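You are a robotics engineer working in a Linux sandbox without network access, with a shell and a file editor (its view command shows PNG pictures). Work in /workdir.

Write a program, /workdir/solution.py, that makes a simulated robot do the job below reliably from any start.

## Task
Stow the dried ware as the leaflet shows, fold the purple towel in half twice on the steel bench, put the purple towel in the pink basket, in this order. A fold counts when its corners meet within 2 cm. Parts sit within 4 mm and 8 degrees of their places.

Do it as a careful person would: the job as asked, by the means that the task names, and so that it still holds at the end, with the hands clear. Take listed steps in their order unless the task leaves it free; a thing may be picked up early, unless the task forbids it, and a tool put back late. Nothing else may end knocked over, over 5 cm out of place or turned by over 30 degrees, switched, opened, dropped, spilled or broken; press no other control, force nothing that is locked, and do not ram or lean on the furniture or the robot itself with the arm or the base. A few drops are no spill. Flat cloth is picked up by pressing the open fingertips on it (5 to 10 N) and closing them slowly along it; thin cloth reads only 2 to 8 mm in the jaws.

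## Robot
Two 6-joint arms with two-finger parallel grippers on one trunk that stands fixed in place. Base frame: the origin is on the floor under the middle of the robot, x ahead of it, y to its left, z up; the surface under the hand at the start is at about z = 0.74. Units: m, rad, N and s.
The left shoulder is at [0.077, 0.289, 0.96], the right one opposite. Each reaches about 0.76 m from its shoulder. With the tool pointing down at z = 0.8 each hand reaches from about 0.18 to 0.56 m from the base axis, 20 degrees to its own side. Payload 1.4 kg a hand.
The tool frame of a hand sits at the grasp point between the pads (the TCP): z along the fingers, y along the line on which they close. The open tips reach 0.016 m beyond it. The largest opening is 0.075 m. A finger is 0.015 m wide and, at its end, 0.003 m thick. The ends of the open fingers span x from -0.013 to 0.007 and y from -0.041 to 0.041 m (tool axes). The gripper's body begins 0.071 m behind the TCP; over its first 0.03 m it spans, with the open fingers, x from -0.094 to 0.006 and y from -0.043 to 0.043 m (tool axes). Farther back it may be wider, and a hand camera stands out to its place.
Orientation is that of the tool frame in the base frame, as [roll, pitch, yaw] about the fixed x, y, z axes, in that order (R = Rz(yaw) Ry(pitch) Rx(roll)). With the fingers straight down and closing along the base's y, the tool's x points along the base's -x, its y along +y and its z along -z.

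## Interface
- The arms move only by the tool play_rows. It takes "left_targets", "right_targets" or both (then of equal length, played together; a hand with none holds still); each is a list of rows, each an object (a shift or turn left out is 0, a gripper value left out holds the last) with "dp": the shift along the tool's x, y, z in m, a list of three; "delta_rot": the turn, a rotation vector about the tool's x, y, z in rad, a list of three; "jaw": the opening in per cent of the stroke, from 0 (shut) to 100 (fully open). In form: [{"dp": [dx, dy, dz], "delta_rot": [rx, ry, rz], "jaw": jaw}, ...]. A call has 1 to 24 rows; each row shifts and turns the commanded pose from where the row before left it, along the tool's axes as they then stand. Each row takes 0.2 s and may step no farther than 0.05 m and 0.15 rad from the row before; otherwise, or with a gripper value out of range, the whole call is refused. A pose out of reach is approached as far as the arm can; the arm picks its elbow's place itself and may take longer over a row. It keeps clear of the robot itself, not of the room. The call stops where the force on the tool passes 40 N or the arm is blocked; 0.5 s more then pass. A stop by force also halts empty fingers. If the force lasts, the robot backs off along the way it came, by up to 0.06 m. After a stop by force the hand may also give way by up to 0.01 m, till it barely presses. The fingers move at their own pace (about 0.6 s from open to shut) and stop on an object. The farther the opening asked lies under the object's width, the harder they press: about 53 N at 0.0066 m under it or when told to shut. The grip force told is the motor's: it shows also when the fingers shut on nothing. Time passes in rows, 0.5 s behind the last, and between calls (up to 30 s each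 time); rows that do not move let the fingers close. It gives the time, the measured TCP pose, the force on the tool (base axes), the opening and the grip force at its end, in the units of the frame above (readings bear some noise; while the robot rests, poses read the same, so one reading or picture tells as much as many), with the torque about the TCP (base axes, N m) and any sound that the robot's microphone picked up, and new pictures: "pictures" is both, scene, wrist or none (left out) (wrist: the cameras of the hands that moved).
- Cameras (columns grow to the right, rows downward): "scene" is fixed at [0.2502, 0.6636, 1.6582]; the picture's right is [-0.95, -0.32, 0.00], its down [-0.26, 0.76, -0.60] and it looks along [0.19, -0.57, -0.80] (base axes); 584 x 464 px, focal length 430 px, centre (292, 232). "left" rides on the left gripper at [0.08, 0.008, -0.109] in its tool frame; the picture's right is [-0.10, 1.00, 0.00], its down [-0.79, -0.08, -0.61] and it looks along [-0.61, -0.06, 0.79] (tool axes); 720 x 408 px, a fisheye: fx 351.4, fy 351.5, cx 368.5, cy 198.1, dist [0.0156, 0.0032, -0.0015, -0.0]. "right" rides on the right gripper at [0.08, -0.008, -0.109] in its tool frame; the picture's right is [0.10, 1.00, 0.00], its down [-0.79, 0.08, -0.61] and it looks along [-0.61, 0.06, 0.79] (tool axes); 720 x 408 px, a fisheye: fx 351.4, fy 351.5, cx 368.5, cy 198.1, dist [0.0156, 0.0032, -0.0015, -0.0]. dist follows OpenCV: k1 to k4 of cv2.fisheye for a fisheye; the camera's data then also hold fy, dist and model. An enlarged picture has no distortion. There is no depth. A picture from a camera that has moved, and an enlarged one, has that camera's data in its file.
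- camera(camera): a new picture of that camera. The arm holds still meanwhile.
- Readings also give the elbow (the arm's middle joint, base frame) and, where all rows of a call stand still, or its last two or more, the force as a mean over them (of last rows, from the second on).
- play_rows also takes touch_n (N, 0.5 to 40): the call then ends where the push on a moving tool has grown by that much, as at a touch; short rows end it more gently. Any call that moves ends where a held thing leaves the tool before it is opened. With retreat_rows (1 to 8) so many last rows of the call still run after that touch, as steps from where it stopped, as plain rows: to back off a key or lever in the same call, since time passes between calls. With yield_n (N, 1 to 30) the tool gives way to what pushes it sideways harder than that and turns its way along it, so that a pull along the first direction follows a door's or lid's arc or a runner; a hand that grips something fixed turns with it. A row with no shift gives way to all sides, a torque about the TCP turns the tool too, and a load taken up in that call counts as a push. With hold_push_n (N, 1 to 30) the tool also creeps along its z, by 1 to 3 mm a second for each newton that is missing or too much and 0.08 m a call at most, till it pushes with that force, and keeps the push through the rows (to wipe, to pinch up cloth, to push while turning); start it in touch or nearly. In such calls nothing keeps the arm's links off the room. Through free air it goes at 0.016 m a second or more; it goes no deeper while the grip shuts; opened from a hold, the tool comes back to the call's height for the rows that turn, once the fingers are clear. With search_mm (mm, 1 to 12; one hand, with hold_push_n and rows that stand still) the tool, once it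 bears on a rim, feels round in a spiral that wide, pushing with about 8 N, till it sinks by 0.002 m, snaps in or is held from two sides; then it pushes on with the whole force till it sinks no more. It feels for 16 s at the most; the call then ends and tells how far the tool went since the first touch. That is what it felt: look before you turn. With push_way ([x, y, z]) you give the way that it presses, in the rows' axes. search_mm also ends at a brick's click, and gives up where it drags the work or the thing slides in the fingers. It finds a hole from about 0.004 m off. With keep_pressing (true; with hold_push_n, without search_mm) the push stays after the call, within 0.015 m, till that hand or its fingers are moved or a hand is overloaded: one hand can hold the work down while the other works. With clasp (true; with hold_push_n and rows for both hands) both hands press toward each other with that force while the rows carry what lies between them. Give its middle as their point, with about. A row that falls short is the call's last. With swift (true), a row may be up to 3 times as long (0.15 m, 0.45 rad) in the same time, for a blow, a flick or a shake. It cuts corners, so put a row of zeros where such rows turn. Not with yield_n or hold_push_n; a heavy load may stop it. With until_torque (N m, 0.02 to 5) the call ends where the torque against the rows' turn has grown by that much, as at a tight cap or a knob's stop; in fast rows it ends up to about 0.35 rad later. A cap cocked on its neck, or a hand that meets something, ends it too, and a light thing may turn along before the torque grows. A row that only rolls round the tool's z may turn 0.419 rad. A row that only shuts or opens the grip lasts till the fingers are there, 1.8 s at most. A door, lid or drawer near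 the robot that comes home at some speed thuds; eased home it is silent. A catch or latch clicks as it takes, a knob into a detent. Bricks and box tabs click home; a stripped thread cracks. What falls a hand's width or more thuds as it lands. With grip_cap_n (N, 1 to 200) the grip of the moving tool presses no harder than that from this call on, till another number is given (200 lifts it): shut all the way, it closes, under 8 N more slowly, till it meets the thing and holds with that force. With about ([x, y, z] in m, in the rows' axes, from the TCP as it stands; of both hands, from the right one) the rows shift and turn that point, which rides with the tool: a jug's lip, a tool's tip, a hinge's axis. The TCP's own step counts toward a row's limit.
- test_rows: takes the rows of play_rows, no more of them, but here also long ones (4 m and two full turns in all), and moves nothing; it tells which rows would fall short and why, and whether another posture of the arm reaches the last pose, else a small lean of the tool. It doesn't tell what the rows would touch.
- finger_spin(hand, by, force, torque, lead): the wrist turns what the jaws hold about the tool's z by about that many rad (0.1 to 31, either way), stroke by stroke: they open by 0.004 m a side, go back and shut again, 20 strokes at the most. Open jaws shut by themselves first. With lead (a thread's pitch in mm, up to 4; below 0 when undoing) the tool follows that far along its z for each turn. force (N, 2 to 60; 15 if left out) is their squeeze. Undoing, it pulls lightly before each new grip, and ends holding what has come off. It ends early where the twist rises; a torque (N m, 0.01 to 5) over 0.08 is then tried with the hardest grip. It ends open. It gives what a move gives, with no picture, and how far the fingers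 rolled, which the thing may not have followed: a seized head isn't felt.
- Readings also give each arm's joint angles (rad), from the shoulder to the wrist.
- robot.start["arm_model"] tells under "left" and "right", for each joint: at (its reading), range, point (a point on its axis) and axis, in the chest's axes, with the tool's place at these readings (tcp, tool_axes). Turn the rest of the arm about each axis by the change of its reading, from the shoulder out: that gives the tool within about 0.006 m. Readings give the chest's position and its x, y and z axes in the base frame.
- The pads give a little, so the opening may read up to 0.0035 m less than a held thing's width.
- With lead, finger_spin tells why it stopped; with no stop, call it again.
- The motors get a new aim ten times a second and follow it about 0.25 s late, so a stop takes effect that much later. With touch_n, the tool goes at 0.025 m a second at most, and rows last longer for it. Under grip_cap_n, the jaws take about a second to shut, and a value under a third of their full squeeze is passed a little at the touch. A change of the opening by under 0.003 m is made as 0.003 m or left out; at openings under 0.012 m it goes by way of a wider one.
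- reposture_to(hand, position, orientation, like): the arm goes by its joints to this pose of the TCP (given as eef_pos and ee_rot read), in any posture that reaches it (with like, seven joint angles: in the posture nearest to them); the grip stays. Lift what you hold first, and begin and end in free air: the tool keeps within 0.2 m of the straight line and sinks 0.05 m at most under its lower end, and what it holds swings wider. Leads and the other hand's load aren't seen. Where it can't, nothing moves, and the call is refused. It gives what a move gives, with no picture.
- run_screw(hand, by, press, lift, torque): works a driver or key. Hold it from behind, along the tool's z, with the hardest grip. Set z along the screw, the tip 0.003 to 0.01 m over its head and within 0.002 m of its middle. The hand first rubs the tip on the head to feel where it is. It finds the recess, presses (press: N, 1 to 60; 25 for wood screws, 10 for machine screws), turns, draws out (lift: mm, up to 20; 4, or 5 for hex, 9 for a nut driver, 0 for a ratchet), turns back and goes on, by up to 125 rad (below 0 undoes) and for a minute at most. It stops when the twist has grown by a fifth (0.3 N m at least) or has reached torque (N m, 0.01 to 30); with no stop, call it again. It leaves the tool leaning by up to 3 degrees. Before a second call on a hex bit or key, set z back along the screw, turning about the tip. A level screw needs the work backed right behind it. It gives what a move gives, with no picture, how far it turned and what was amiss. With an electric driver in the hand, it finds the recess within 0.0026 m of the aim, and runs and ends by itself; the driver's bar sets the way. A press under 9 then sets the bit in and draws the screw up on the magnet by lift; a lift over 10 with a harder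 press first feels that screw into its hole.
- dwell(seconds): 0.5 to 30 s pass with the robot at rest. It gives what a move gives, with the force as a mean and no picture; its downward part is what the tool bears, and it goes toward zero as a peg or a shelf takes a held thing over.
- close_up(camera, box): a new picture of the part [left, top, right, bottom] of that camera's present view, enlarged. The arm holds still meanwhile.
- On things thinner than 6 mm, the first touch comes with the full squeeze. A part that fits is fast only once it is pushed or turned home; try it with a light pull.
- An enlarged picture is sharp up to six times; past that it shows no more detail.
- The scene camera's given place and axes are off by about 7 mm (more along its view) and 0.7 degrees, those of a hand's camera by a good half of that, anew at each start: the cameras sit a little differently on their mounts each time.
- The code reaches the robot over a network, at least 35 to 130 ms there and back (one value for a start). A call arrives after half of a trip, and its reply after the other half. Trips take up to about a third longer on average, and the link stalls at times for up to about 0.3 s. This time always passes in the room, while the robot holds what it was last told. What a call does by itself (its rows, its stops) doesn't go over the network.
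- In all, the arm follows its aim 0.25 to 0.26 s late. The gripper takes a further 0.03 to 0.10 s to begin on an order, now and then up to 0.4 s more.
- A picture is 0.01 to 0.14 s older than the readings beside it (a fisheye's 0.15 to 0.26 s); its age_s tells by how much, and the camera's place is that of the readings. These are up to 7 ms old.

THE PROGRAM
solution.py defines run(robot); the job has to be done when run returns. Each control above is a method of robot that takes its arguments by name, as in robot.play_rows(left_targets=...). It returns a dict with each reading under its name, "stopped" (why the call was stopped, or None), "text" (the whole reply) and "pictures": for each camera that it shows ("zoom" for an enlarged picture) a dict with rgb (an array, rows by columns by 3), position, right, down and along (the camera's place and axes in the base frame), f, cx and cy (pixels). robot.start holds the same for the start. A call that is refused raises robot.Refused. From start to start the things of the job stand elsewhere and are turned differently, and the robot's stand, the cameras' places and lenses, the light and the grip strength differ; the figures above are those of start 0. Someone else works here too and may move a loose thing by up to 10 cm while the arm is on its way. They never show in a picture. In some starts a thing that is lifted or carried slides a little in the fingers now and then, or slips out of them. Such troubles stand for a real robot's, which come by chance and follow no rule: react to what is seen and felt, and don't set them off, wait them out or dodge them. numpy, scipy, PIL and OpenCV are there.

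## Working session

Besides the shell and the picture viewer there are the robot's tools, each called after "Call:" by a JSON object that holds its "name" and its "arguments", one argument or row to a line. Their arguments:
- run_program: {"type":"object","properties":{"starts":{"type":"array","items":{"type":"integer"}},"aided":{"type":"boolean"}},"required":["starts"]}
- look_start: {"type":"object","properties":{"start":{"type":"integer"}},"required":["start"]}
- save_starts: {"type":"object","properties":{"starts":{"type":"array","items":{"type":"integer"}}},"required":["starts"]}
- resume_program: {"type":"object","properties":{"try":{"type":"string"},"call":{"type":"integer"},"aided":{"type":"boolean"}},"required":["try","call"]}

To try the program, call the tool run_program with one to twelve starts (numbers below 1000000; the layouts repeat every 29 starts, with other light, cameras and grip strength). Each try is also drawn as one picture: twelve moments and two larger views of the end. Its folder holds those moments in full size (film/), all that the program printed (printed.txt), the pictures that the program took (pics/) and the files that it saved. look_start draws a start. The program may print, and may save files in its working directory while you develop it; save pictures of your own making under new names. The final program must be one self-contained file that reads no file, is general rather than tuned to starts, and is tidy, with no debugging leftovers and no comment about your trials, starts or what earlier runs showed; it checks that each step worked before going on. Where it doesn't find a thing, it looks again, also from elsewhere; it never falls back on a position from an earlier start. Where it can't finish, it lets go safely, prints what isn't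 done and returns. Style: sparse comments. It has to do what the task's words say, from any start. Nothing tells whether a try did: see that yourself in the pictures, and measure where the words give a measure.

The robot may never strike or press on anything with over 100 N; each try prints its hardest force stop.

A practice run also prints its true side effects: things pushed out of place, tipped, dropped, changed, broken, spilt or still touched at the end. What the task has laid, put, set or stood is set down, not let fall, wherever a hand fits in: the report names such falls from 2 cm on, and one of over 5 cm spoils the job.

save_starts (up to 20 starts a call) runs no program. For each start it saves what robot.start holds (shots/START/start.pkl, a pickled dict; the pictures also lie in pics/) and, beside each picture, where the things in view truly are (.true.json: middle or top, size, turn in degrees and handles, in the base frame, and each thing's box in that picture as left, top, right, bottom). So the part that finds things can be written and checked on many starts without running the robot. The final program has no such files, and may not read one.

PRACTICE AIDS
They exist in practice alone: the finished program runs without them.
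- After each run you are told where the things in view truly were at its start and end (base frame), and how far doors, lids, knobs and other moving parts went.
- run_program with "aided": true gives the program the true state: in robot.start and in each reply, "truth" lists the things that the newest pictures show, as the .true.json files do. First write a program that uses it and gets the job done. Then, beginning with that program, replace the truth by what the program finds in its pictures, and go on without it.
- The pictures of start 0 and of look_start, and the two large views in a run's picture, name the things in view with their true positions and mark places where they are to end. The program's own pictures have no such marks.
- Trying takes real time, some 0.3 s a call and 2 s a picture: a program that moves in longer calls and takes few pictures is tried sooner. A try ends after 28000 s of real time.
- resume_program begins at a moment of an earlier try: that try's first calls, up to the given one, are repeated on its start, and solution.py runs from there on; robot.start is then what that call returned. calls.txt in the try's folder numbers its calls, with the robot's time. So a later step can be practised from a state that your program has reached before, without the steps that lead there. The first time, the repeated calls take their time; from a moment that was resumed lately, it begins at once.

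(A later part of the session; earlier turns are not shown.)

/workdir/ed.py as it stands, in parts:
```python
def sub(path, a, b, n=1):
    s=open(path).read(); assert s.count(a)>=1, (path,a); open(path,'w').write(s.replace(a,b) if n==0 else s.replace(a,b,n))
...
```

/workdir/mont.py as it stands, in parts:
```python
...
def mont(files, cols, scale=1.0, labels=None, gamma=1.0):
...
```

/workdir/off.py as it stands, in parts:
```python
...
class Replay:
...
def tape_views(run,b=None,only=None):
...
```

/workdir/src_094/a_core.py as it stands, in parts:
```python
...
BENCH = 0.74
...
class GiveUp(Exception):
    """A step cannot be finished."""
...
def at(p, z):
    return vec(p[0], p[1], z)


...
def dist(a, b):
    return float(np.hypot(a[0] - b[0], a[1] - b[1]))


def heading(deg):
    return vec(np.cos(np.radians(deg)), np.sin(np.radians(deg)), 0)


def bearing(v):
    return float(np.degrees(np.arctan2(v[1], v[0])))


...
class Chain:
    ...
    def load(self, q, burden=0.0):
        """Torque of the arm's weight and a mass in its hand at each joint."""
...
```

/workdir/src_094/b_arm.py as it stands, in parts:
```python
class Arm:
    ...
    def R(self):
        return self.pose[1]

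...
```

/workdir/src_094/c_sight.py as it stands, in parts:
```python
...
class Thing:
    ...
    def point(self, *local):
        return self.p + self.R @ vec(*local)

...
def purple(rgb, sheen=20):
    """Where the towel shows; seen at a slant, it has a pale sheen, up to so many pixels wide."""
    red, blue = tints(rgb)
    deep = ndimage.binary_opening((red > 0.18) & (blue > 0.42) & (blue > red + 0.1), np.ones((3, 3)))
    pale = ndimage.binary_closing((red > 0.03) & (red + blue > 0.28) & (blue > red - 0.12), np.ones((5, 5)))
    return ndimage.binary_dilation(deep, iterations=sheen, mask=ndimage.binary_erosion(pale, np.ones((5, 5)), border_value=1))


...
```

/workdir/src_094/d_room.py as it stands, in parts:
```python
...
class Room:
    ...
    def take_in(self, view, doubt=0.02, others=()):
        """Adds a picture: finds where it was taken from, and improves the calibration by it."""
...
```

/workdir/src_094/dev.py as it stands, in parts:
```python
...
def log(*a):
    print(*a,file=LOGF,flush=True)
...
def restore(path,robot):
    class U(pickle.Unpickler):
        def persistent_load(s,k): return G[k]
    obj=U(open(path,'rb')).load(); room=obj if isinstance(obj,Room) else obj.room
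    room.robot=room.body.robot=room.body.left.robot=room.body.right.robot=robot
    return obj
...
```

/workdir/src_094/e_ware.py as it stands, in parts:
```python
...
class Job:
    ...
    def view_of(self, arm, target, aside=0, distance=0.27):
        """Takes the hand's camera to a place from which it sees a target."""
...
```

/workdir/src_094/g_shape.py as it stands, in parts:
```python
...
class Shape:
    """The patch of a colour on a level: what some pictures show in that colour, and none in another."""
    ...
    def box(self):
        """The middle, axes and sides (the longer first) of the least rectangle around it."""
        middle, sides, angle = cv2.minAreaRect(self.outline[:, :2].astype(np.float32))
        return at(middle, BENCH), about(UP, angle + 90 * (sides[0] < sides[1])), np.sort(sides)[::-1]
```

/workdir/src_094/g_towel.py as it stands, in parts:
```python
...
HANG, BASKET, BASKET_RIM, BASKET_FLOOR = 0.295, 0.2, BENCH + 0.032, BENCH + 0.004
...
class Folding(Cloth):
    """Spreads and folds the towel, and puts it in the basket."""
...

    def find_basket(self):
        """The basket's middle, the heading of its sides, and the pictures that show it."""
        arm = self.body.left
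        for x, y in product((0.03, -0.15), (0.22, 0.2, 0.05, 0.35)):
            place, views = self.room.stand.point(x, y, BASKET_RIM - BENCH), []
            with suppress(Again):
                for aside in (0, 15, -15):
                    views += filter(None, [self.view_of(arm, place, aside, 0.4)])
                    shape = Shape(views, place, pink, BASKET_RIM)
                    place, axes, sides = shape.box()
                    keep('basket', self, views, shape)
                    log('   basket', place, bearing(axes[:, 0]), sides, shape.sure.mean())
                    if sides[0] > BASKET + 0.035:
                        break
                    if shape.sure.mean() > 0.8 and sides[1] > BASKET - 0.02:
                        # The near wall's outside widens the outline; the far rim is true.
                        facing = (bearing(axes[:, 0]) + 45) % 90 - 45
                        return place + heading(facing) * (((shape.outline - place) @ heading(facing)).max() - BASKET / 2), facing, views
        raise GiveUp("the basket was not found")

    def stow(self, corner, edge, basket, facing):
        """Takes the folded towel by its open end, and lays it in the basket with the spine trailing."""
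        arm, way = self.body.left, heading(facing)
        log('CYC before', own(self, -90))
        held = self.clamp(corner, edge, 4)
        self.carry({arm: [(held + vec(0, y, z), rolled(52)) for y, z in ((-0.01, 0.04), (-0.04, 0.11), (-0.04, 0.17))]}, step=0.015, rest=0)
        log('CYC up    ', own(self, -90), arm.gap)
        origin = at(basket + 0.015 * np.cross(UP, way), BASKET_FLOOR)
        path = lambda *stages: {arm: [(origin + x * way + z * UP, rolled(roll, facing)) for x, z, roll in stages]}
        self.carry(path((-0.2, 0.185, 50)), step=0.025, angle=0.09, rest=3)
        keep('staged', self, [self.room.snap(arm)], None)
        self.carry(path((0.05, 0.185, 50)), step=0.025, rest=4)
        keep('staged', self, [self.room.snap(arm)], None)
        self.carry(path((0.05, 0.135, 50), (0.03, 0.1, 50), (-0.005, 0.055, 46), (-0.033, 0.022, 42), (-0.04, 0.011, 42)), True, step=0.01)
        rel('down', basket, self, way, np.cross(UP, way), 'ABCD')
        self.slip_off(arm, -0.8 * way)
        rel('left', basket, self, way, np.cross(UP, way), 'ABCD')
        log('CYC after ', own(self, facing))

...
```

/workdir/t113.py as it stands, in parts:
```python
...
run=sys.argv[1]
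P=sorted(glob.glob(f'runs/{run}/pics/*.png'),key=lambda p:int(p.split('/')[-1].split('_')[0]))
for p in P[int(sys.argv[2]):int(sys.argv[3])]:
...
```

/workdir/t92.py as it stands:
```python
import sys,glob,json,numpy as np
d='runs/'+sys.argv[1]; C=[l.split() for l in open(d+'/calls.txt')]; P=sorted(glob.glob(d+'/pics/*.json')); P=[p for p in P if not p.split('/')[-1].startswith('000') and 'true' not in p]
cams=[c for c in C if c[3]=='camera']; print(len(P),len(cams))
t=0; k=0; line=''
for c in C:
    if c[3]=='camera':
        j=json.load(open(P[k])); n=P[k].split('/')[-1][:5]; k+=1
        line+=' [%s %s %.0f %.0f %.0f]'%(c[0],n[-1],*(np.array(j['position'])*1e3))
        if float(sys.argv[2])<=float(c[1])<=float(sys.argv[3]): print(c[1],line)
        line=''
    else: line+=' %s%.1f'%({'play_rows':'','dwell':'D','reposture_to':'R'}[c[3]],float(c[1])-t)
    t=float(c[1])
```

```bash
cd /workdir && cat ed.py; python3 - <<'E'
p='src/g_towel.py'; s=open(p).read()
a=s.index('    def find_basket(self):'); b=s.index('    def stow(self')
new='''    def basket_in(self, view, place):
        """The basket's middle and the heading of its sides, as a picture shows them; no heading if it is not seen whole."""
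        shape = Shape([view], place, pink, BASKET_RIM)
        middle, axes, sides = shape.box()
        facing = (bearing(axes[:, 0]) + 45) % 90 - 45
        ahead = (shape.outline - middle) @ heading(facing)
        log('   basket', middle, facing, sides, shape.sure[ahead > ahead.max() - 0.01].mean())
        if sides[0] > BASKET + 0.035:
            return place, None
        if sides[1] < BASKET - 0.02 or shape.sure[ahead > ahead.max() - 0.01].mean() < 0.7:
            return middle, None
        # The near wall's outside widens the outline; the far rim is true.
        return middle + heading(facing) * (ahead.max() - BASKET / 2), facing

    def find_basket(self):
        """The basket's middle, the heading of its sides, and two pictures that agree on them."""
        for x, y in product((0.03, -0.15), (0.22, 0.2, 0.05, 0.35)):
            place, seen = self.room.stand.point(x, y, BASKET_RIM - BENCH), []
            with suppress(Again):
                for view in filter(None, (self.view_of(self.body.left, place, aside, 0.4) for aside in (0, 15, -15, 8, -8))):
                    place, facing = self.basket_in(view, place)
                    if facing is None:
                        continue
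                    for other, other_view in seen:
                        if dist(place, other) < 0.012:
                            return (place + other) / 2, facing, [other_view, view]
                    seen.append((place, view))
        raise GiveUp("the basket was not found")

'''
open(p,'w').write(s[:a]+new+s[b:])
E
cat > t117.py <<'E'
from off import *
for run in sys.argv[1:]:
    if not os.path.exists(f'runs/{run}/tape.pkl'): continue
    r=Replay(run); room=restore(f'/workdir/runs/{run}/room3.ck',r); b=room.body
    n=len(r.calls); idx=[i for i,c in enumerate(r.calls) if c[0]=='camera'][-11:]
    _,V=tape_views(run,b,lambda i:i in idx); line=run[-3:]
    for v in V:
        if v.arm.side!='left' or v.R[0,2]<.7 or v.p[2]<.95: continue
        T=[t for t in v.truth if 'basket' in t['name']][0]; B=at(T.get('top',T.get('centre')),BASKET_RIM)
        room.take_in(v)
        p,f=Folding.basket_in(None,v,B); line+=' | %d: %.0f %.0f %s'%(v.call,*((p-B)*1e3)[:2],None if f is None else round(f-T['yaw']-90))
    print(line,flush=True)
E
(time python3 t117.py 090_start189 090_start190 090_start191 090_start192 090_start193 090_start194 090_start195 > /tmp/a1 2>&1 &  python3 t117.py  090_start196 090_start197 090_start198 090_start199 090_start200 > /tmp/a2 2>&1; wait); cat /tmp/a1 /tmp/a2
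```

```text
def sub(path, a, b, n=1):
    s=open(path).read(); assert s.count(a)>=1, (path,a); open(path,'w').write(s.replace(a,b) if n==0 else s.replace(a,b,n))
def between(path, a, b, new):
    s=open(path).read(); i=s.index(a); j=len(s) if b is None else s.index(b,i); open(path,'w').write(s[:i]+new+s[j:])
189 | 566: 6 2 0 | 568: 7 2 0 | 588: 5 1 0 | 597: 5 2 0 | 599: 4 4 0
191 | 570: -3 -2 0 | 572: -4 -1 0 | 591: -4 -1 0 | 600: -5 1 0 | 602: -7 1 0
192 | 525: 11 -1 0 | 527: 13 1 0 | 547: 12 -1 0 | 556: 29 -5 0
193 | 549: -10 -2 0 | 551: -9 -2 0 | 571: -7 -3 0 | 573: -10 -2 -1 | 582: -8 -2 0 | 584: -6 -0 -1
194 | 553: 6 -3 0 | 555: 8 -2 0 | 574: 6 -4 0 | 583: 5 -2 0
195 | 549: 8 6 0 | 551: 8 7 0 | 571: 9 5 0 | 580: 7 7 0
196 | 538: 2 2 -1 | 540: 3 2 -1 | 559: 2 1 0 | 568: 2 3 0
197 | 561: -0 -3 -1 | 563: 4 -3 -1 | 582: 1 -4 -1 | 584: 2 -3 0 | 593: 2 -4 0 | 595: 2 -3 -1
198 | 563: 12 0 -1 | 583: 11 -0 -1 | 585: 14 4 -1 | 594: 0 0 None | 596: 11 -0 -1 | 598: 12 2 -1
199 | 560: 8 3 0 | 581: 9 1 0 | 583: 10 4 0 | 591: 0 0 None | 593: 9 2 0
200 | 611: 4 -5 -1 | 613: 0 -4 -1 | 615: 3 -5 -1 | 635: -69 -0 -1 | 644: -0 -5 0
real	0m14.721s
user	0m14.138s
sys	0m0.311s
```

```bash
cd /workdir && python3 - <<'E'
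from ed import *
sub('src/g_towel.py','''                for view in filter(None, (self.view_of(self.body.left, place, aside, 0.4) for aside in (0, 15, -15, 8, -8))):
                    place, facing = self.basket_in(view, place)
                    if facing is None:
''','''                for aside in (0, 15, -15, 8, -8):
                    view = self.view_of(self.body.left, place, aside, 0.4)
                    place, facing = self.basket_in(view, place) if view else (place, None)
                    if facing is None:
''')
E
python3 strip.py && diff final_094.py solution.py; python3 -c "import solution" && cp solution.py final_095.py && cp -r src src_095
```

```text
undefined set() unused set() 2504 lines, longest 140
2372a2373,2385
>     def basket_in(self, view, place):
>         """The basket's middle and the heading of its sides, as a picture shows them; no heading if it is not seen whole."""
>         shape = Shape([view], place, pink, BASKET_RIM)
>         middle, axes, sides = shape.box()
>         facing = (bearing(axes[:, 0]) + 45) % 90 - 45
>         ahead = (shape.outline - middle) @ heading(facing)
>         if sides[0] > BASKET + 0.035:
>             return place, None
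>         if sides[1] < BASKET - 0.02 or shape.sure[ahead > ahead.max() - 0.01].mean() < 0.7:
>             return middle, None
>         # The near wall's outside widens the outline; the far rim is true.
>         return middle + heading(facing) * (ahead.max() - BASKET / 2), facing
> 
2374,2375c2387
<         """The basket's middle, the heading of its sides, and the pictures that show it."""
<         arm = self.body.left
---
>         """The basket's middle, the heading of its sides, and two pictures that agree on them."""
2377c2389
<             place, views = self.room.stand.point(x, y, BASKET_RIM - BENCH), []
---
>             place, seen = self.room.stand.point(x, y, BASKET_RIM - BENCH), []
2379,2388c2391,2399
<                 for aside in (0, 15, -15):
<                     views += filter(None, [self.view_of(arm, place, aside, 0.4)])
<                     shape = Shape(views, place, pink, BASKET_RIM)
<                     place, axes, sides = shape.box()
<                     if sides[0] > BASKET + 0.035:
<                         break
<                     if shape.sure.mean() > 0.8 and sides[1] > BASKET - 0.02:
<                         # The near wall's outside widens the outline; the far rim is true.
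<                         facing = (bearing(axes[:, 0]) + 45) % 90 - 45
<                         return place + heading(facing) * (((shape.outline - place) @ heading(facing)).max() - BASKET / 2), facing, views
---
>                 for aside in (0, 15, -15, 8, -8):
>                     view = self.view_of(self.body.left, place, aside, 0.4)
>                     place, facing = self.basket_in(view, place) if view else (place, None)
>                     if facing is None:
>                         continue
>                     for other, other_view in seen:
>                         if dist(place, other) < 0.012:
>                             return (place + other) / 2, facing, [other_view, view]
>                     seen.append((place, view))
```

Call:
{"name": "run_program", "arguments": {
  "starts": [225,226,227,228,229,230,231,232,233,234,235,236]
}}

```text
start 225: the program ran to its end; ended at 1084 s after 648 calls; force stops 0; side effects: none; picture: runs/095_start225/film.png
truly, at the start (base frame, m): ware stand middle [0.595, -0.18, 0.881], turned -90.0 degrees; large nesting basin middle [0.422, -0.632, 0.773], turned -90.0 degrees; small nesting basin middle [0.265, -0.495, 0.77], turned -90.0 degrees; blue-rimmed rice bowl middle [0.35, 0.21, 0.771], turned -90.0 degrees; blue-rimmed rice bowl middle [0.239, 0.311, 0.771], turned -90.0 degrees; blue-rimmed rice bowl middle [0.239, 0.109, 0.771], turned -90.0 degrees; blue-rimmed rice bowl middle [0.461, 0.311, 0.771], turned -90.0 degrees; blue-rimmed rice bowl middle [0.461, 0.109, 0.771], turned -90.0 degrees; blue-rimmed rice bowl middle [0.24, -0.668, 0.771], turned -90.0 degrees; short ladle middle [0.579, -0.57, 0.753], turned -90.0 degrees; short ladle middle [0.635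, -0.61, 0.753], turned 90.0 degrees; short ladle middle [0.691, -0.569, 0.753], turned -90.0 degrees; purple towel middle [0.312, -0.187, 0.755], its own corners [[0.365, -0.227, 0.741], [0.337, -0.132, 0.741], [0.228, -0.096, 0.742], [0.27, -0.344, 0.745]], 45% lying open; steel bench top [0.57, -0.38, 0.74], turned -90.0 degrees; ware basket top [0.621, 0.184, 0.744], turned -90.0 degrees; blue draining tray middle [0.35, 0.21, 0.745], turned -90.0 degrees
truly, at the end (base frame, m): ware stand middle [0.595, -0.18, 0.881], turned -90.0 degrees; large nesting basin middle [0.594, -0.056, 0.777], turned 0.0 degrees; small nesting basin middle [0.595, -0.057, 0.778], turned 25.0 degrees; blue-rimmed rice bowl middle [0.594, -0.056, 0.792], turned 156.0 degrees; blue-rimmed rice bowl middle [0.594, -0.056, 0.82], turned 89.0 degrees; blue-rimmed rice bowl middle [0.594, -0.056, 0.811], turned 44.0 degrees; blue-rimmed rice bowl middle [0.594, -0.056, 0.801], turned -158.0 degrees; blue-rimmed rice bowl middle [0.594, -0.056, 0.783], turned -24.0 degrees; blue-rimmed rice bowl middle [0.594, -0.056, 0.83], turned 67.0 degrees; short ladle middle [0.636, -0.193, 0.895], turned 6.0 degrees; short ladle middle [0.635, -0.273, 0.895], turned 1.0 degrees; short ladle middle [0.634, -0.353, 0.895], turned 3.0 degrees; purple towel middle [0.632, 0.181, 0.755], its own corners [[0.559, 0.237, 0.748], [0.568, 0.241, 0.751], [0.566, 0.24, 0.754], [0.568, 0.238, 0.745]], 25% lying open; steel bench top [0.57, -0.38, 0.74], turned -90.0 degrees; ware basket top [0.621, 0.184, 0.744], turned -90.0 degrees; blue draining tray middle [0.351, 0.202, 0.745], turned -90.0 degrees
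Done: the ware is stowed, and the towel lies folded in the basket.

start 226: the program ran to its end; ended at 954 s after 584 calls; force stops 0; side effects: none; picture: runs/095_start226/film.png
truly, at the start (base frame, m): ware stand middle [0.595, -0.131, 0.881], turned -90.0 degrees; large nesting basin middle [0.422, -0.582, 0.773], turned -90.0 degrees; small nesting basin middle [0.265, -0.445, 0.77], turned -90.0 degrees; blue-rimmed rice bowl middle [0.35, 0.26, 0.771], turned -90.0 degrees; blue-rimmed rice bowl middle [0.239, 0.361, 0.771], turned -90.0 degrees; blue-rimmed rice bowl middle [0.239, 0.159, 0.771], turned -90.0 degrees; blue-rimmed rice bowl middle [0.461, 0.361, 0.771], turned -90.0 degrees; blue-rimmed rice bowl middle [0.461, 0.159, 0.771], turned -90.0 degrees; blue-rimmed rice bowl middle [0.24, -0.618, 0.771], turned -90.0 degrees; short ladle middle [0.593, -0.509, 0.753], turned -91.0 degrees; short ladle middle [0.648, -0.551, 0.753], turned 89.0 degrees; short ladle middle [0.705, -0.512, 0.753], turned -91.0 degrees; purple towel middle [0.312, -0.138, 0.755], its own corners [[0.365, -0.178, 0.741], [0.337, -0.082, 0.741], [0.228, -0.046, 0.742], [0.27, -0.294, 0.745]], 45% lying open; steel bench top [0.57, -0.33, 0.74], turned -90.0 degrees; ware basket top [0.621, 0.234, 0.744], turned -90.0 degrees; blue draining tray middle [0.35, -0.52, 0.745], turned -90.0 degrees
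truly, at the end (base frame, m): ware stand middle [0.595, -0.131, 0.881], turned -90.0 degrees; large nesting basin middle [0.594, -0.005, 0.777], turned 22.0 degrees; small nesting basin middle [0.594, -0.007, 0.778], turned 24.0 degrees; blue-rimmed rice bowl middle [0.594, -0.005, 0.792], turned 157.0 degrees; blue-rimmed rice bowl middle [0.594, -0.005, 0.82], turned 112.0 degrees; blue-rimmed rice bowl middle [0.594, -0.005, 0.811], turned 44.0 degrees; blue-rimmed rice bowl middle [0.594, -0.005, 0.801], turned -158.0 degrees; blue-rimmed rice bowl middle [0.594, -0.005, 0.782], turned -22.0 degrees; blue-rimmed rice bowl middle [0.594, -0.005, 0.83], turned 89.0 degrees; short ladle middle [0.634, -0.143, 0.895], turned 6.0 degrees; short ladle middle [0.637, -0.223, 0.895], turned 7.0 degrees; short ladle middle [0.635, -0.303, 0.895], turned -2.0 degrees; purple towel middle [0.635, 0.238, 0.755], its own corners [[0.562, 0.29, 0.748], [0.565, 0.291, 0.751], [0.568, 0.293, 0.755], [0.565, 0.287, 0.745]], 24% lying open; steel bench top [0.57, -0.33, 0.74], turned -90.0 degrees; ware basket top [0.621, 0.234, 0.744], turned -90.0 degrees; blue draining tray middle [0.351, 0.251, 0.745], turned -90.0 degrees
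Done: the ware is stowed, and the towel lies folded in the basket.

start 227: the program ran to its end; ended at 931 s after 599 calls; force stops 0; side effects: none; picture: runs/095_start227/film.png
truly, at the start (base frame, m): ware stand middle [0.645, -0.081, 0.881], turned -90.0 degrees; large nesting basin middle [0.472, -0.532, 0.773], turned -90.0 degrees; small nesting basin middle [0.315, -0.395, 0.77], turned -90.0 degrees; blue-rimmed rice bowl middle [0.4, 0.31, 0.771], turned -90.0 degrees; blue-rimmed rice bowl middle [0.289, 0.411, 0.771], turned -90.0 degrees; blue-rimmed rice bowl middle [0.289, 0.209, 0.771], turned -90.0 degrees; blue-rimmed rice bowl middle [0.511, 0.411, 0.771], turned -90.0 degrees; blue-rimmed rice bowl middle [0.511, 0.209, 0.771], turned -90.0 degrees; blue-rimmed rice bowl middle [0.29, -0.568, 0.771], turned -90.0 degrees; short ladle middle [0.639, -0.465, 0.753], turned -91.0 degrees; short ladle middle [0.694, -0.507, 0.753], turned 89.0 degrees; short ladle middle [0.751, -0.467, 0.753], turned -91.0 degrees; purple towel middle [0.362, -0.088, 0.755], its own corners [[0.415, -0.128, 0.741], [0.387, -0.032, 0.741], [0.278, 0.004, 0.742], [0.32, -0.244, 0.745]], 45% lying open; steel bench top [0.62, -0.28, 0.74], turned -90.0 degrees; ware basket top [0.678, 0.276, 0.744], turned -89.0 degrees; blue draining tray middle [0.4, -0.47, 0.745], turned -90.0 degrees
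truly, at the end (base frame, m): ware stand middle [0.645, -0.081, 0.881], turned -90.0 degrees; large nesting basin middle [0.645, 0.044, 0.777], turned 26.0 degrees; small nesting basin middle [0.646, 0.043, 0.778], turned 26.0 degrees; blue-rimmed rice bowl middle [0.643, 0.045, 0.792], turned -111.0 degrees; blue-rimmed rice bowl middle [0.643, 0.045, 0.82], turned 159.0 degrees; blue-rimmed rice bowl middle [0.643, 0.045, 0.811], turned 24.0 degrees; blue-rimmed rice bowl middle [0.643, 0.045, 0.801], turned -156.0 degrees; blue-rimmed rice bowl middle [0.643, 0.046, 0.782], turned -111.0 degrees; blue-rimmed rice bowl middle [0.643, 0.045, 0.83], turned 70.0 degrees; short ladle middle [0.685, -0.093, 0.895], turned -1.0 degrees; short ladle middle [0.686, -0.173, 0.895], turned 2.0 degrees; short ladle middle [0.684, -0.253, 0.895], turned 0.0 degrees; purple towel middle [0.69, 0.276, 0.756], its own corners [[0.614, 0.33, 0.748], [0.626, 0.33, 0.751], [0.628, 0.334, 0.755], [0.625, 0.333, 0.745]], 23% lying open; steel bench top [0.62, -0.28, 0.74], turned -90.0 degrees; ware basket top [0.677, 0.276, 0.744], turned -89.0 degrees; blue draining tray middle [0.4, 0.305, 0.745], turned -90.0 degrees
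Done: the ware is stowed, and the towel lies folded in the basket.

start 228: the program ran to its end; ended at 1103 s after 712 calls; force stops 0; side effects: none; picture: runs/095_start228/film.png
truly, at the start (base frame, m): ware stand middle [0.645, -0.13, 0.881], turned -90.0 degrees; large nesting basin middle [0.472, -0.582, 0.773], turned -90.0 degrees; small nesting basin middle [0.315, -0.445, 0.77], turned -90.0 degrees; blue-rimmed rice bowl middle [0.4, 0.26, 0.771], turned -90.0 degrees; blue-rimmed rice bowl middle [0.289, 0.361, 0.771], turned -90.0 degrees; blue-rimmed rice bowl middle [0.289, 0.159, 0.771], turned -90.0 degrees; blue-rimmed rice bowl middle [0.511, 0.361, 0.771], turned -90.0 degrees; blue-rimmed rice bowl middle [0.511, 0.159, 0.771], turned -90.0 degrees; blue-rimmed rice bowl middle [0.29, -0.618, 0.771], turned -90.0 degrees; short ladle middle [0.629, -0.519, 0.753], turned -90.0 degrees; short ladle middle [0.685, -0.56, 0.753], turned 90.0 degrees; short ladle middle [0.741, -0.519, 0.753], turned -90.0 degrees; purple towel middle [0.362, -0.137, 0.755], its own corners [[0.415, -0.177, 0.741], [0.387, -0.081, 0.741], [0.278, -0.046, 0.742], [0.32, -0.294, 0.745]], 45% lying open; steel bench top [0.62, -0.33, 0.74], turned -90.0 degrees; ware basket top [0.671, 0.234, 0.744], turned -90.0 degrees; blue draining tray middle [0.4, -0.52, 0.745], turned -90.0 degrees
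truly, at the end (base frame, m): ware stand middle [0.645, -0.13, 0.881], turned -90.0 degrees; large nesting basin middle [0.645, -0.005, 0.777], turned 24.0 degrees; small nesting basin middle [0.645, -0.007, 0.778], turned 25.0 degrees; blue-rimmed rice bowl middle [0.643, -0.007, 0.792], turned -161.0 degrees; blue-rimmed rice bowl middle [0.643, -0.007, 0.82], turned 154.0 degrees; blue-rimmed rice bowl middle [0.643, -0.007, 0.811], turned -27.0 degrees; blue-rimmed rice bowl middle [0.643, -0.007, 0.801], turned -139.0 degrees; blue-rimmed rice bowl middle [0.643, -0.007, 0.783], turned -161.0 degrees; blue-rimmed rice bowl middle [0.643, -0.007, 0.83], turned -26.0 degrees; short ladle middle [0.684, -0.142, 0.895], turned 3.0 degrees; short ladle middle [0.684, -0.223, 0.895], turned 4.0 degrees; short ladle middle [0.686, -0.303, 0.895], turned 3.0 degrees; purple towel middle [0.688, 0.239, 0.756], its own corners [[0.614, 0.29, 0.748], [0.62, 0.291, 0.751], [0.621, 0.295, 0.755], [0.622, 0.292, 0.745]], 24% lying open; steel bench top [0.62, -0.33, 0.74], turned -90.0 degrees; ware basket top [0.67, 0.234, 0.744], turned -90.0 degrees; blue draining tray middle [0.4, 0.26, 0.745], turned -90.0 degrees
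Done: the ware is stowed, and the towel lies folded in the basket.

start 229: the program ran to its end; ended at 951 s after 580 calls; force stops 0; side effects: none; picture: runs/095_start229/film.png
truly, at the start (base frame, m): ware stand middle [0.645, -0.13, 0.881], turned -90.0 degrees; large nesting basin middle [0.472, -0.582, 0.773], turned -90.0 degrees; small nesting basin middle [0.315, -0.445, 0.77], turned -90.0 degrees; blue-rimmed rice bowl middle [0.4, 0.26, 0.771], turned -90.0 degrees; blue-rimmed rice bowl middle [0.289, 0.361, 0.771], turned -90.0 degrees; blue-rimmed rice bowl middle [0.289, 0.159, 0.771], turned -90.0 degrees; blue-rimmed rice bowl middle [0.511, 0.361, 0.771], turned -90.0 degrees; blue-rimmed rice bowl middle [0.511, 0.159, 0.771], turned -90.0 degrees; blue-rimmed rice bowl middle [0.29, -0.618, 0.771], turned -90.0 degrees; short ladle middle [0.629, -0.519, 0.753], turned -90.0 degrees; short ladle middle [0.685, -0.56, 0.753], turned 90.0 degrees; short ladle middle [0.741, -0.519, 0.753], turned -90.0 degrees; purple towel middle [0.362, -0.137, 0.755], its own corners [[0.415, -0.177, 0.741], [0.387, -0.081, 0.741], [0.278, -0.046, 0.742], [0.32, -0.294, 0.745]], 45% lying open; steel bench top [0.62, -0.33, 0.74], turned -90.0 degrees; ware basket top [0.671, 0.234, 0.744], turned -90.0 degrees; blue draining tray middle [0.4, -0.52, 0.745], turned -90.0 degrees
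truly, at the end (base frame, m): ware stand middle [0.645, -0.13, 0.881], turned -90.0 degrees; large nesting basin middle [0.644, -0.006, 0.777], turned 2.0 degrees; small nesting basin middle [0.646, -0.007, 0.778], turned 25.0 degrees; blue-rimmed rice bowl middle [0.644, -0.004, 0.792], turned -114.0 degrees; blue-rimmed rice bowl middle [0.644, -0.005, 0.82], turned 133.0 degrees; blue-rimmed rice bowl middle [0.644, -0.005, 0.811], turned 44.0 degrees; blue-rimmed rice bowl middle [0.644, -0.004, 0.802], turned -159.0 degrees; blue-rimmed rice bowl middle [0.644, -0.005, 0.783], turned -114.0 degrees; blue-rimmed rice bowl middle [0.644, -0.005, 0.83], turned -24.0 degrees; short ladle middle [0.685, -0.143, 0.895], turned -1.0 degrees; short ladle middle [0.684, -0.223, 0.895], turned 2.0 degrees; short ladle middle [0.684, -0.303, 0.895], turned 1.0 degrees; purple towel middle [0.686, 0.239, 0.757], its own corners [[0.614, 0.29, 0.748], [0.615, 0.28, 0.751], [0.629, 0.297, 0.753], [0.615, 0.29, 0.745]], 24% lying open; steel bench top [0.62, -0.33, 0.74], turned -90.0 degrees; ware basket top [0.67, 0.234, 0.744], turned -90.0 degrees; blue draining tray middle [0.4, 0.26, 0.745], turned -90.0 degrees
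Done: the ware is stowed, and the towel lies folded in the basket.

start 230: the program ran to its end; ended at 945 s after 567 calls; force stops 0; side effects: none; picture: runs/095_start230/film.png
truly, at the start (base frame, m): ware stand middle [0.645, -0.131, 0.881], turned -90.0 degrees; large nesting basin middle [0.472, -0.582, 0.773], turned -90.0 degrees; small nesting basin middle [0.315, -0.445, 0.77], turned -90.0 degrees; blue-rimmed rice bowl middle [0.4, 0.26, 0.771], turned -90.0 degrees; blue-rimmed rice bowl middle [0.289, 0.361, 0.771], turned -90.0 degrees; blue-rimmed rice bowl middle [0.289, 0.159, 0.771], turned -90.0 degrees; blue-rimmed rice bowl middle [0.511, 0.361, 0.771], turned -90.0 degrees; blue-rimmed rice bowl middle [0.511, 0.159, 0.771], turned -90.0 degrees; blue-rimmed rice bowl middle [0.29, -0.618, 0.771], turned -90.0 degrees; short ladle middle [0.639, -0.522, 0.753], turned -92.0 degrees; short ladle middle [0.694, -0.565, 0.753], turned 88.0 degrees; short ladle middle [0.751, -0.526, 0.753], turned -92.0 degrees; purple towel middle [0.362, -0.138, 0.755], its own corners [[0.415, -0.178, 0.741], [0.387, -0.082, 0.741], [0.278, -0.046, 0.742], [0.32, -0.294, 0.745]], 45% lying open; steel bench top [0.62, -0.33, 0.74], turned -90.0 degrees; ware basket top [0.683, 0.217, 0.744], turned -85.0 degrees; blue draining tray middle [0.4, -0.52, 0.745], turned -90.0 degrees
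truly, at the end (base frame, m): ware stand middle [0.645, -0.13, 0.881], turned -90.0 degrees; large nesting basin middle [0.645, -0.006, 0.777], turned 2.0 degrees; small nesting basin middle [0.645, -0.005, 0.778], turned 27.0 degrees; blue-rimmed rice bowl middle [0.646, -0.005, 0.792], turned -113.0 degrees; blue-rimmed rice bowl middle [0.646, -0.005, 0.82], turned 134.0 degrees; blue-rimmed rice bowl middle [0.646, -0.005, 0.811], turned 44.0 degrees; blue-rimmed rice bowl middle [0.646, -0.005, 0.801], turned -158.0 degrees; blue-rimmed rice bowl middle [0.645, -0.005, 0.782], turned -113.0 degrees; blue-rimmed rice bowl middle [0.646, -0.005, 0.83], turned 67.0 degrees; short ladle middle [0.685, -0.143, 0.895], turned 1.0 degrees; short ladle middle [0.684, -0.303, 0.895], turned -2.0 degrees; short ladle middle [0.684, -0.223, 0.895], turned 0.0 degrees; purple towel middle [0.697, 0.225, 0.755], its own corners [[0.619, 0.263, 0.748], [0.621, 0.263, 0.751], [0.629, 0.274, 0.754], [0.623, 0.265, 0.745]], 24% lying open; steel bench top [0.62, -0.33, 0.74], turned -90.0 degrees; ware basket top [0.681, 0.217, 0.744], turned -85.0 degrees; blue draining tray middle [0.401, 0.251, 0.745], turned -89.0 degrees
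Done: the ware is stowed, and the towel lies folded in the basket.

start 231: the program ran to its end; ended at 921 s after 573 calls; force stops 0; side effects: none; picture: runs/095_start231/film.png
truly, at the start (base frame, m): ware stand middle [0.645, -0.08, 0.881], turned -90.0 degrees; large nesting basin middle [0.472, -0.532, 0.773], turned -90.0 degrees; small nesting basin middle [0.315, -0.395, 0.77], turned -90.0 degrees; blue-rimmed rice bowl middle [0.4, 0.31, 0.771], turned -90.0 degrees; blue-rimmed rice bowl middle [0.289, 0.411, 0.771], turned -90.0 degrees; blue-rimmed rice bowl middle [0.289, 0.209, 0.771], turned -90.0 degrees; blue-rimmed rice bowl middle [0.511, 0.411, 0.771], turned -90.0 degrees; blue-rimmed rice bowl middle [0.511, 0.209, 0.771], turned -90.0 degrees; blue-rimmed rice bowl middle [0.29, -0.568, 0.771], turned -90.0 degrees; short ladle middle [0.635, -0.469, 0.753], turned -89.0 degrees; short ladle middle [0.691, -0.509, 0.753], turned 91.0 degrees; short ladle middle [0.747, -0.468, 0.753], turned -89.0 degrees; purple towel middle [0.362, -0.087, 0.755], its own corners [[0.415, -0.127, 0.741], [0.387, -0.031, 0.741], [0.278, 0.004, 0.742], [0.32, -0.244, 0.745]], 45% lying open; steel bench top [0.62, -0.28, 0.74], turned -90.0 degrees; ware basket top [0.671, 0.284, 0.744], turned -90.0 degrees; blue draining tray middle [0.4, -0.47, 0.745], turned -90.0 degrees
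truly, at the end (base frame, m): ware stand middle [0.645, -0.08, 0.881], turned -90.0 degrees; large nesting basin middle [0.644, 0.045, 0.777], turned 23.0 degrees; small nesting basin middle [0.646, 0.043, 0.778], turned 23.0 degrees; blue-rimmed rice bowl middle [0.646, 0.044, 0.792], turned -112.0 degrees; blue-rimmed rice bowl middle [0.645, 0.044, 0.82], turned 157.0 degrees; blue-rimmed rice bowl middle [0.646, 0.044, 0.811], turned 22.0 degrees; blue-rimmed rice bowl middle [0.646, 0.044, 0.801], turned -158.0 degrees; blue-rimmed rice bowl middle [0.646, 0.044, 0.783], turned -22.0 degrees; blue-rimmed rice bowl middle [0.645, 0.044, 0.83], turned 67.0 degrees; short ladle middle [0.686, -0.092, 0.895], turned 3.0 degrees; short ladle middle [0.686, -0.173, 0.895], turned 0.0 degrees; short ladle middle [0.684, -0.253, 0.895], turned 5.0 degrees; purple towel middle [0.686, 0.29, 0.755], its own corners [[0.615, 0.339, 0.746], [0.614, 0.342, 0.749], [0.616, 0.343, 0.756], [0.625, 0.342, 0.745]], 25% lying open; steel bench top [0.62, -0.28, 0.74], turned -90.0 degrees; ware basket top [0.671, 0.285, 0.744], turned -90.0 degrees; blue draining tray middle [0.4, 0.302, 0.745], turned -89.0 degrees
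Done: the ware is stowed, and the towel lies folded in the basket.

start 232: the program ran to its end; ended at 897 s after 548 calls; force stops 0; side effects: none; picture: runs/095_start232/film.png
truly, at the start (base frame, m): ware stand middle [0.595, -0.131, 0.881], turned -90.0 degrees; large nesting basin middle [0.422, -0.582, 0.773], turned -90.0 degrees; small nesting basin middle [0.265, -0.445, 0.77], turned -90.0 degrees; blue-rimmed rice bowl middle [0.35, 0.26, 0.771], turned -90.0 degrees; blue-rimmed rice bowl middle [0.239, 0.361, 0.771], turned -90.0 degrees; blue-rimmed rice bowl middle [0.239, 0.159, 0.771], turned -90.0 degrees; blue-rimmed rice bowl middle [0.461, 0.361, 0.771], turned -90.0 degrees; blue-rimmed rice bowl middle [0.461, 0.159, 0.771], turned -90.0 degrees; blue-rimmed rice bowl middle [0.24, -0.618, 0.771], turned -90.0 degrees; short ladle middle [0.579, -0.52, 0.753], turned -90.0 degrees; short ladle middle [0.635, -0.56, 0.753], turned 90.0 degrees; short ladle middle [0.691, -0.52, 0.753], turned -90.0 degrees; purple towel middle [0.312, -0.138, 0.755], its own corners [[0.365, -0.178, 0.741], [0.337, -0.082, 0.741], [0.228, -0.046, 0.742], [0.27, -0.294, 0.745]], 45% lying open; steel bench top [0.57, -0.33, 0.74], turned -90.0 degrees; ware basket top [0.621, 0.234, 0.744], turned -90.0 degrees; blue draining tray middle [0.35, -0.52, 0.745], turned -90.0 degrees
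truly, at the end (base frame, m): ware stand middle [0.595, -0.131, 0.881], turned -90.0 degrees; large nesting basin middle [0.594, -0.006, 0.777], turned 23.0 degrees; small nesting basin middle [0.597, -0.006, 0.778], turned 23.0 degrees; blue-rimmed rice bowl middle [0.594, -0.007, 0.792], turned 157.0 degrees; blue-rimmed rice bowl middle [0.594, -0.007, 0.821], turned 112.0 degrees; blue-rimmed rice bowl middle [0.594, -0.007, 0.811], turned 22.0 degrees; blue-rimmed rice bowl middle [0.594, -0.007, 0.802], turned -158.0 degrees; blue-rimmed rice bowl middle [0.594, -0.007, 0.783], turned -45.0 degrees; blue-rimmed rice bowl middle [0.594, -0.007, 0.83], turned 90.0 degrees; short ladle middle [0.637, -0.143, 0.895], turned 1.0 degrees; short ladle middle [0.636, -0.223, 0.895], turned 3.0 degrees; short ladle middle [0.636, -0.303, 0.895], turned 4.0 degrees; purple towel middle [0.634, 0.236, 0.754], its own corners [[0.568, 0.291, 0.748], [0.565, 0.29, 0.751], [0.569, 0.293, 0.754], [0.571, 0.291, 0.745]], 26% lying open; steel bench top [0.57, -0.33, 0.74], turned -90.0 degrees; ware basket top [0.621, 0.234, 0.744], turned -90.0 degrees; blue draining tray middle [0.351, 0.252, 0.745], turned -90.0 degrees
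Done: the ware is stowed, and the towel lies folded in the basket.

start 233: the program ran to its end; ended at 1016 s after 616 calls; force stops 0; side effects: none; picture: runs/095_start233/film.png
truly, at the start (base frame, m): ware stand middle [0.645, -0.08, 0.881], turned -90.0 degrees; large nesting basin middle [0.472, -0.532, 0.773], turned -90.0 degrees; small nesting basin middle [0.315, -0.395, 0.77], turned -90.0 degrees; blue-rimmed rice bowl middle [0.4, 0.31, 0.771], turned -90.0 degrees; blue-rimmed rice bowl middle [0.289, 0.411, 0.771], turned -90.0 degrees; blue-rimmed rice bowl middle [0.289, 0.209, 0.771], turned -90.0 degrees; blue-rimmed rice bowl middle [0.511, 0.411, 0.771], turned -90.0 degrees; blue-rimmed rice bowl middle [0.511, 0.209, 0.771], turned -90.0 degrees; blue-rimmed rice bowl middle [0.29, -0.568, 0.771], turned -90.0 degrees; short ladle middle [0.629, -0.469, 0.753], turned -90.0 degrees; short ladle middle [0.685, -0.51, 0.753], turned 90.0 degrees; short ladle middle [0.741, -0.469, 0.753], turned -90.0 degrees; purple towel middle [0.362, -0.087, 0.755], its own corners [[0.415, -0.127, 0.741], [0.387, -0.031, 0.741], [0.278, 0.004, 0.742], [0.32, -0.244, 0.745]], 45% lying open; steel bench top [0.62, -0.28, 0.74], turned -90.0 degrees; ware basket top [0.685, 0.273, 0.744], turned -93.0 degrees; blue draining tray middle [0.4, 0.31, 0.745], turned -90.0 degrees
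truly, at the end (base frame, m): ware stand middle [0.645, -0.08, 0.881], turned -90.0 degrees; large nesting basin middle [0.645, 0.043, 0.777], turned 22.0 degrees; small nesting basin middle [0.645, 0.044, 0.778], turned 47.0 degrees; blue-rimmed rice bowl middle [0.646, 0.043, 0.792], turned 157.0 degrees; blue-rimmed rice bowl middle [0.646, 0.043, 0.821], turned 134.0 degrees; blue-rimmed rice bowl middle [0.646, 0.043, 0.811], turned 45.0 degrees; blue-rimmed rice bowl middle [0.646, 0.043, 0.801], turned -135.0 degrees; blue-rimmed rice bowl middle [0.646, 0.043, 0.782], turned -23.0 degrees; blue-rimmed rice bowl middle [0.646, 0.043, 0.83], turned 66.0 degrees; short ladle middle [0.686, -0.092, 0.895], turned 3.0 degrees; short ladle middle [0.685, -0.173, 0.895], turned -1.0 degrees; short ladle middle [0.687, -0.254, 0.895], turned 4.0 degrees; purple towel middle [0.693, 0.276, 0.757], its own corners [[0.625, 0.324, 0.748], [0.63, 0.328, 0.749], [0.634, 0.334, 0.753], [0.63, 0.325, 0.745]], 24% lying open; steel bench top [0.62, -0.28, 0.74], turned -90.0 degrees; ware basket top [0.685, 0.273, 0.744], turned -93.0 degrees; blue draining tray middle [0.4, 0.302, 0.745], turned -90.0 degrees
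Done: the ware is stowed, and the towel lies folded in the basket.

start 234: the program ran to its end; ended at 957 s after 612 calls; force stops 0; side effects: none; picture: runs/095_start234/film.png
truly, at the start (base frame, m): ware stand middle [0.595, -0.081, 0.881], turned -90.0 degrees; large nesting basin middle [0.422, -0.532, 0.773], turned -90.0 degrees; small nesting basin middle [0.265, -0.395, 0.77], turned -90.0 degrees; blue-rimmed rice bowl middle [0.35, 0.31, 0.771], turned -90.0 degrees; blue-rimmed rice bowl middle [0.239, 0.411, 0.771], turned -90.0 degrees; blue-rimmed rice bowl middle [0.239, 0.209, 0.771], turned -90.0 degrees; blue-rimmed rice bowl middle [0.461, 0.411, 0.771], turned -90.0 degrees; blue-rimmed rice bowl middle [0.461, 0.209, 0.771], turned -90.0 degrees; blue-rimmed rice bowl middle [0.24, -0.568, 0.771], turned -90.0 degrees; short ladle middle [0.593, -0.461, 0.753], turned -91.0 degrees; short ladle middle [0.648, -0.502, 0.753], turned 89.0 degrees; short ladle middle [0.705, -0.463, 0.753], turned -91.0 degrees; purple towel middle [0.312, -0.088, 0.755], its own corners [[0.365, -0.128, 0.741], [0.337, -0.032, 0.741], [0.228, 0.004, 0.742], [0.27, -0.244, 0.745]], 45% lying open; steel bench top [0.57, -0.28, 0.74], turned -90.0 degrees; ware basket top [0.621, 0.284, 0.744], turned -90.0 degrees; blue draining tray middle [0.35, -0.47, 0.745], turned -90.0 degrees
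truly, at the end (base frame, m): ware stand middle [0.595, -0.081, 0.881], turned -90.0 degrees; large nesting basin middle [0.595, 0.044, 0.777], turned 23.0 degrees; small nesting basin middle [0.594, 0.043, 0.778], turned 24.0 degrees; blue-rimmed rice bowl middle [0.596, 0.044, 0.792], turned -180.0 degrees; blue-rimmed rice bowl middle [0.596, 0.044, 0.82], turned 113.0 degrees; blue-rimmed rice bowl middle [0.596, 0.044, 0.811], turned 0.0 degrees; blue-rimmed rice bowl middle [0.596, 0.044, 0.801], turned -135.0 degrees; blue-rimmed rice bowl middle [0.596, 0.044, 0.782], turned -44.0 degrees; blue-rimmed rice bowl middle [0.596, 0.044, 0.83], turned 90.0 degrees; short ladle middle [0.634, -0.093, 0.895], turned 2.0 degrees; short ladle middle [0.633, -0.173, 0.895], turned 1.0 degrees; short ladle middle [0.634, -0.254, 0.895], turned 2.0 degrees; purple towel middle [0.634, 0.288, 0.754], its own corners [[0.562, 0.334, 0.748], [0.561, 0.333, 0.75], [0.563, 0.337, 0.754], [0.569, 0.339, 0.745]], 25% lying open; steel bench top [0.57, -0.28, 0.74], turned -90.0 degrees; ware basket top [0.62, 0.284, 0.744], turned -90.0 degrees; blue draining tray middle [0.35, 0.309, 0.745], turned -90.0 degrees
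Done: the ware is stowed, and the towel lies folded in the basket.

start 235: the program ran to its end; ended at 983 s after 618 calls; force stops 0; side effects: none; picture: runs/095_start235/film.png
truly, at the start (base frame, m): ware stand middle [0.645, -0.081, 0.881], turned -90.0 degrees; large nesting basin middle [0.472, -0.532, 0.773], turned -90.0 degrees; small nesting basin middle [0.315, -0.395, 0.77], turned -90.0 degrees; blue-rimmed rice bowl middle [0.4, 0.31, 0.771], turned -90.0 degrees; blue-rimmed rice bowl middle [0.289, 0.411, 0.771], turned -90.0 degrees; blue-rimmed rice bowl middle [0.289, 0.209, 0.771], turned -90.0 degrees; blue-rimmed rice bowl middle [0.511, 0.411, 0.771], turned -90.0 degrees; blue-rimmed rice bowl middle [0.511, 0.209, 0.771], turned -90.0 degrees; blue-rimmed rice bowl middle [0.29, -0.568, 0.771], turned -90.0 degrees; short ladle middle [0.634, -0.463, 0.753], turned -91.0 degrees; short ladle middle [0.689, -0.505, 0.753], turned 89.0 degrees; short ladle middle [0.746, -0.465, 0.753], turned -91.0 degrees; purple towel middle [0.362, -0.088, 0.755], its own corners [[0.415, -0.128, 0.741], [0.387, -0.032, 0.741], [0.278, 0.004, 0.742], [0.32, -0.244, 0.745]], 45% lying open; steel bench top [0.62, -0.28, 0.74], turned -90.0 degrees; ware basket top [0.671, 0.284, 0.744], turned -90.0 degrees; blue draining tray middle [0.4, 0.31, 0.745], turned -90.0 degrees
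truly, at the end (base frame, m): ware stand middle [0.645, -0.08, 0.881], turned -90.0 degrees; large nesting basin middle [0.644, 0.043, 0.777], turned 25.0 degrees; small nesting basin middle [0.646, 0.044, 0.778], turned 24.0 degrees; blue-rimmed rice bowl middle [0.646, 0.045, 0.821], turned 155.0 degrees; blue-rimmed rice bowl middle [0.646, 0.045, 0.802], turned 156.0 degrees; blue-rimmed rice bowl middle [0.645, 0.045, 0.832], turned 137.0 degrees; blue-rimmed rice bowl middle [0.646, 0.045, 0.792], turned -160.0 degrees; blue-rimmed rice bowl middle [0.645, 0.045, 0.783], turned -115.0 degrees; blue-rimmed rice bowl middle [0.646, 0.045, 0.811], turned 65.0 degrees; short ladle middle [0.684, -0.093, 0.895], turned 4.0 degrees; short ladle middle [0.686, -0.173, 0.895], turned 1.0 degrees; short ladle middle [0.684, -0.253, 0.895], turned 1.0 degrees; purple towel middle [0.686, 0.286, 0.756], its own corners [[0.609, 0.339, 0.748], [0.621, 0.342, 0.751], [0.621, 0.343, 0.754], [0.615, 0.339, 0.745]], 24% lying open; steel bench top [0.62, -0.28, 0.74], turned -90.0 degrees; ware basket top [0.671, 0.284, 0.744], turned -90.0 degrees; blue draining tray middle [0.401, 0.302, 0.745], turned -90.0 degrees
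Done: the ware is stowed, and the towel lies folded in the basket.

start 236: the program ran to its end; ended at 908 s after 575 calls; force stops 0; side effects: none; picture: runs/095_start236/film.png
truly, at the start (base frame, m): ware stand middle [0.595, -0.181, 0.881], turned -90.0 degrees; large nesting basin middle [0.422, -0.632, 0.773], turned -90.0 degrees; small nesting basin middle [0.265, -0.495, 0.77], turned -90.0 degrees; blue-rimmed rice bowl middle [0.35, 0.21, 0.771], turned -90.0 degrees; blue-rimmed rice bowl middle [0.239, 0.311, 0.771], turned -90.0 degrees; blue-rimmed rice bowl middle [0.239, 0.109, 0.771], turned -90.0 degrees; blue-rimmed rice bowl middle [0.461, 0.311, 0.771], turned -90.0 degrees; blue-rimmed rice bowl middle [0.461, 0.109, 0.771], turned -90.0 degrees; blue-rimmed rice bowl middle [0.24, -0.668, 0.771], turned -90.0 degrees; short ladle middle [0.579, -0.57, 0.753], turned -90.0 degrees; short ladle middle [0.635, -0.61, 0.753], turned 90.0 degrees; short ladle middle [0.691, -0.57, 0.753], turned -90.0 degrees; purple towel middle [0.312, -0.188, 0.755], its own corners [[0.365, -0.228, 0.741], [0.337, -0.132, 0.741], [0.228, -0.096, 0.742], [0.27, -0.344, 0.745]], 45% lying open; steel bench top [0.57, -0.38, 0.74], turned -90.0 degrees; ware basket top [0.642, 0.174, 0.744], turned -92.0 degrees; blue draining tray middle [0.35, -0.57, 0.745], turned -90.0 degrees
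truly, at the end (base frame, m): ware stand middle [0.595, -0.18, 0.881], turned -90.0 degrees; large nesting basin middle [0.594, -0.056, 0.777], turned 1.0 degrees; small nesting basin middle [0.593, -0.056, 0.778], turned 23.0 degrees; blue-rimmed rice bowl middle [0.594, -0.056, 0.793], turned 157.0 degrees; blue-rimmed rice bowl middle [0.594, -0.056, 0.821], turned 112.0 degrees; blue-rimmed rice bowl middle [0.594, -0.056, 0.812], turned 44.0 degrees; blue-rimmed rice bowl middle [0.594, -0.056, 0.802], turned -158.0 degrees; blue-rimmed rice bowl middle [0.594, -0.056, 0.782], turned -20.0 degrees; blue-rimmed rice bowl middle [0.594, -0.056, 0.831], turned 44.0 degrees; short ladle middle [0.636, -0.193, 0.895], turned 7.0 degrees; short ladle middle [0.635, -0.273, 0.895], turned -1.0 degrees; short ladle middle [0.635, -0.353, 0.895], turned 1.0 degrees; purple towel middle [0.65, 0.179, 0.753], its own corners [[0.583, 0.237, 0.748], [0.583, 0.236, 0.751], [0.589, 0.238, 0.754], [0.588, 0.235, 0.745]], 26% lying open; steel bench top [0.57, -0.38, 0.74], turned -90.0 degrees; ware basket top [0.639, 0.174, 0.744], turned -92.0 degrees; blue draining tray middle [0.35, 0.207, 0.745], turned -90.0 degrees
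Done: the ware is stowed, and the towel lies folded in the basket.
```

```bash
cd /workdir && cat > t118.py <<'E'
from off import *
ims=[]
for run in sys.argv[1:]:
    P=sorted(glob.glob(f'runs/{run}/pics/*.png'),key=lambda p:int(p.split('/')[-1].split('_')[0])); row=[]
    J=[json.load(open(p[:-4]+'.json')) for p in P]
    for p,j in list(zip(P,J))[-22:]:
        if 'left' not in p: continue
        im=cv2.imread(p); m=purple(im[...,::-1].copy())
        if m.sum()<1500: continue
        ys,xs=np.nonzero(m); cx,cy=int(np.median(xs)),int(np.median(ys)); x0=int(np.clip(cx-110,0,720-220)); y0=int(np.clip(cy-100,0,408-200))
        im=im[y0:y0+200,x0:x0+220][::-1,::-1]; im=cv2.resize(np.ascontiguousarray((255*(im/255.)**.7).astype(np.uint8)),None,fx=1.3,fy=1.3,interpolation=cv2.INTER_CUBIC); cv2.putText(im,run[-3:]+' '+p.split('/')[-1],(30,14),0,.45,(0,255,255),1); row.append(im)
    ims+=row[-15:]
cv2.imwrite('v/a.png',mont(ims,5,1))
E
python3 t118.py 095_start229; python3 t92.py 095_start229 740 960
```

```text
144 144
741.5  4.3 [466 l 338 22 919]
741.9  [467 r 360 -379 911]
767.0  1.9 1.0 1.0 1.2 1.4 4.2 1.6 R0.9 R0.8 2.7 3.2 5.1 [480 l 258 205 954]
767.1  [481 r 253 -250 950]
776.9  4.6 5.1 [484 l 257 210 953]
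777.0  [485 r 252 -246 951]
797.2  3.5 1.0 1.1 1.0 1.2 1.4 2.6 1.0 1.7 R0.8 R0.8 1.2 2.8 [499 l 344 240 1065]
797.5  [500 r 354 -288 1063]
800.7  3.1 [502 l 274 117 1008]
807.1  2.5 3.8 [505 l 264 242 829]
835.0  1.9 1.0 2.5 1.4 3.2 2.3 2.4 3.4 3.3 3.0 3.4 [517 l 267 110 915]
849.1  3.0 1.0 2.0 1.6 1.8 1.0 3.6 [525 l 363 309 1065]
849.5  [526 r 371 -220 1061]
852.7  3.1 [528 l 282 116 1010]
874.7  2.5 5.3 1.4 1.0 1.2 1.4 1.7 1.6 R0.8 1.0 4.0 [540 l 360 309 1065]
875.1  [541 r 370 -221 1064]
878.3  3.1 [543 l 285 116 1008]
883.7  2.5 2.8 [546 l 429 246 1086]
886.0  2.2 [548 l 429 194 1054]
890.3  4.2 [550 l 290 235 834]
930.1  1.9 1.0 2.8 1.0 1.4 3.2 3.4 4.8 3.6 5.5 1.0 1.8 1.4 1.8 5.1 [566 l 429 248 1085]
932.4  2.2 [568 l 427 196 1053]
945.5  2.7 1.3 1.0 1.6 1.4 1.4 R0.8 2.8 [577 l 428 247 1085]
947.9  2.3 [579 l 429 196 1053]
```

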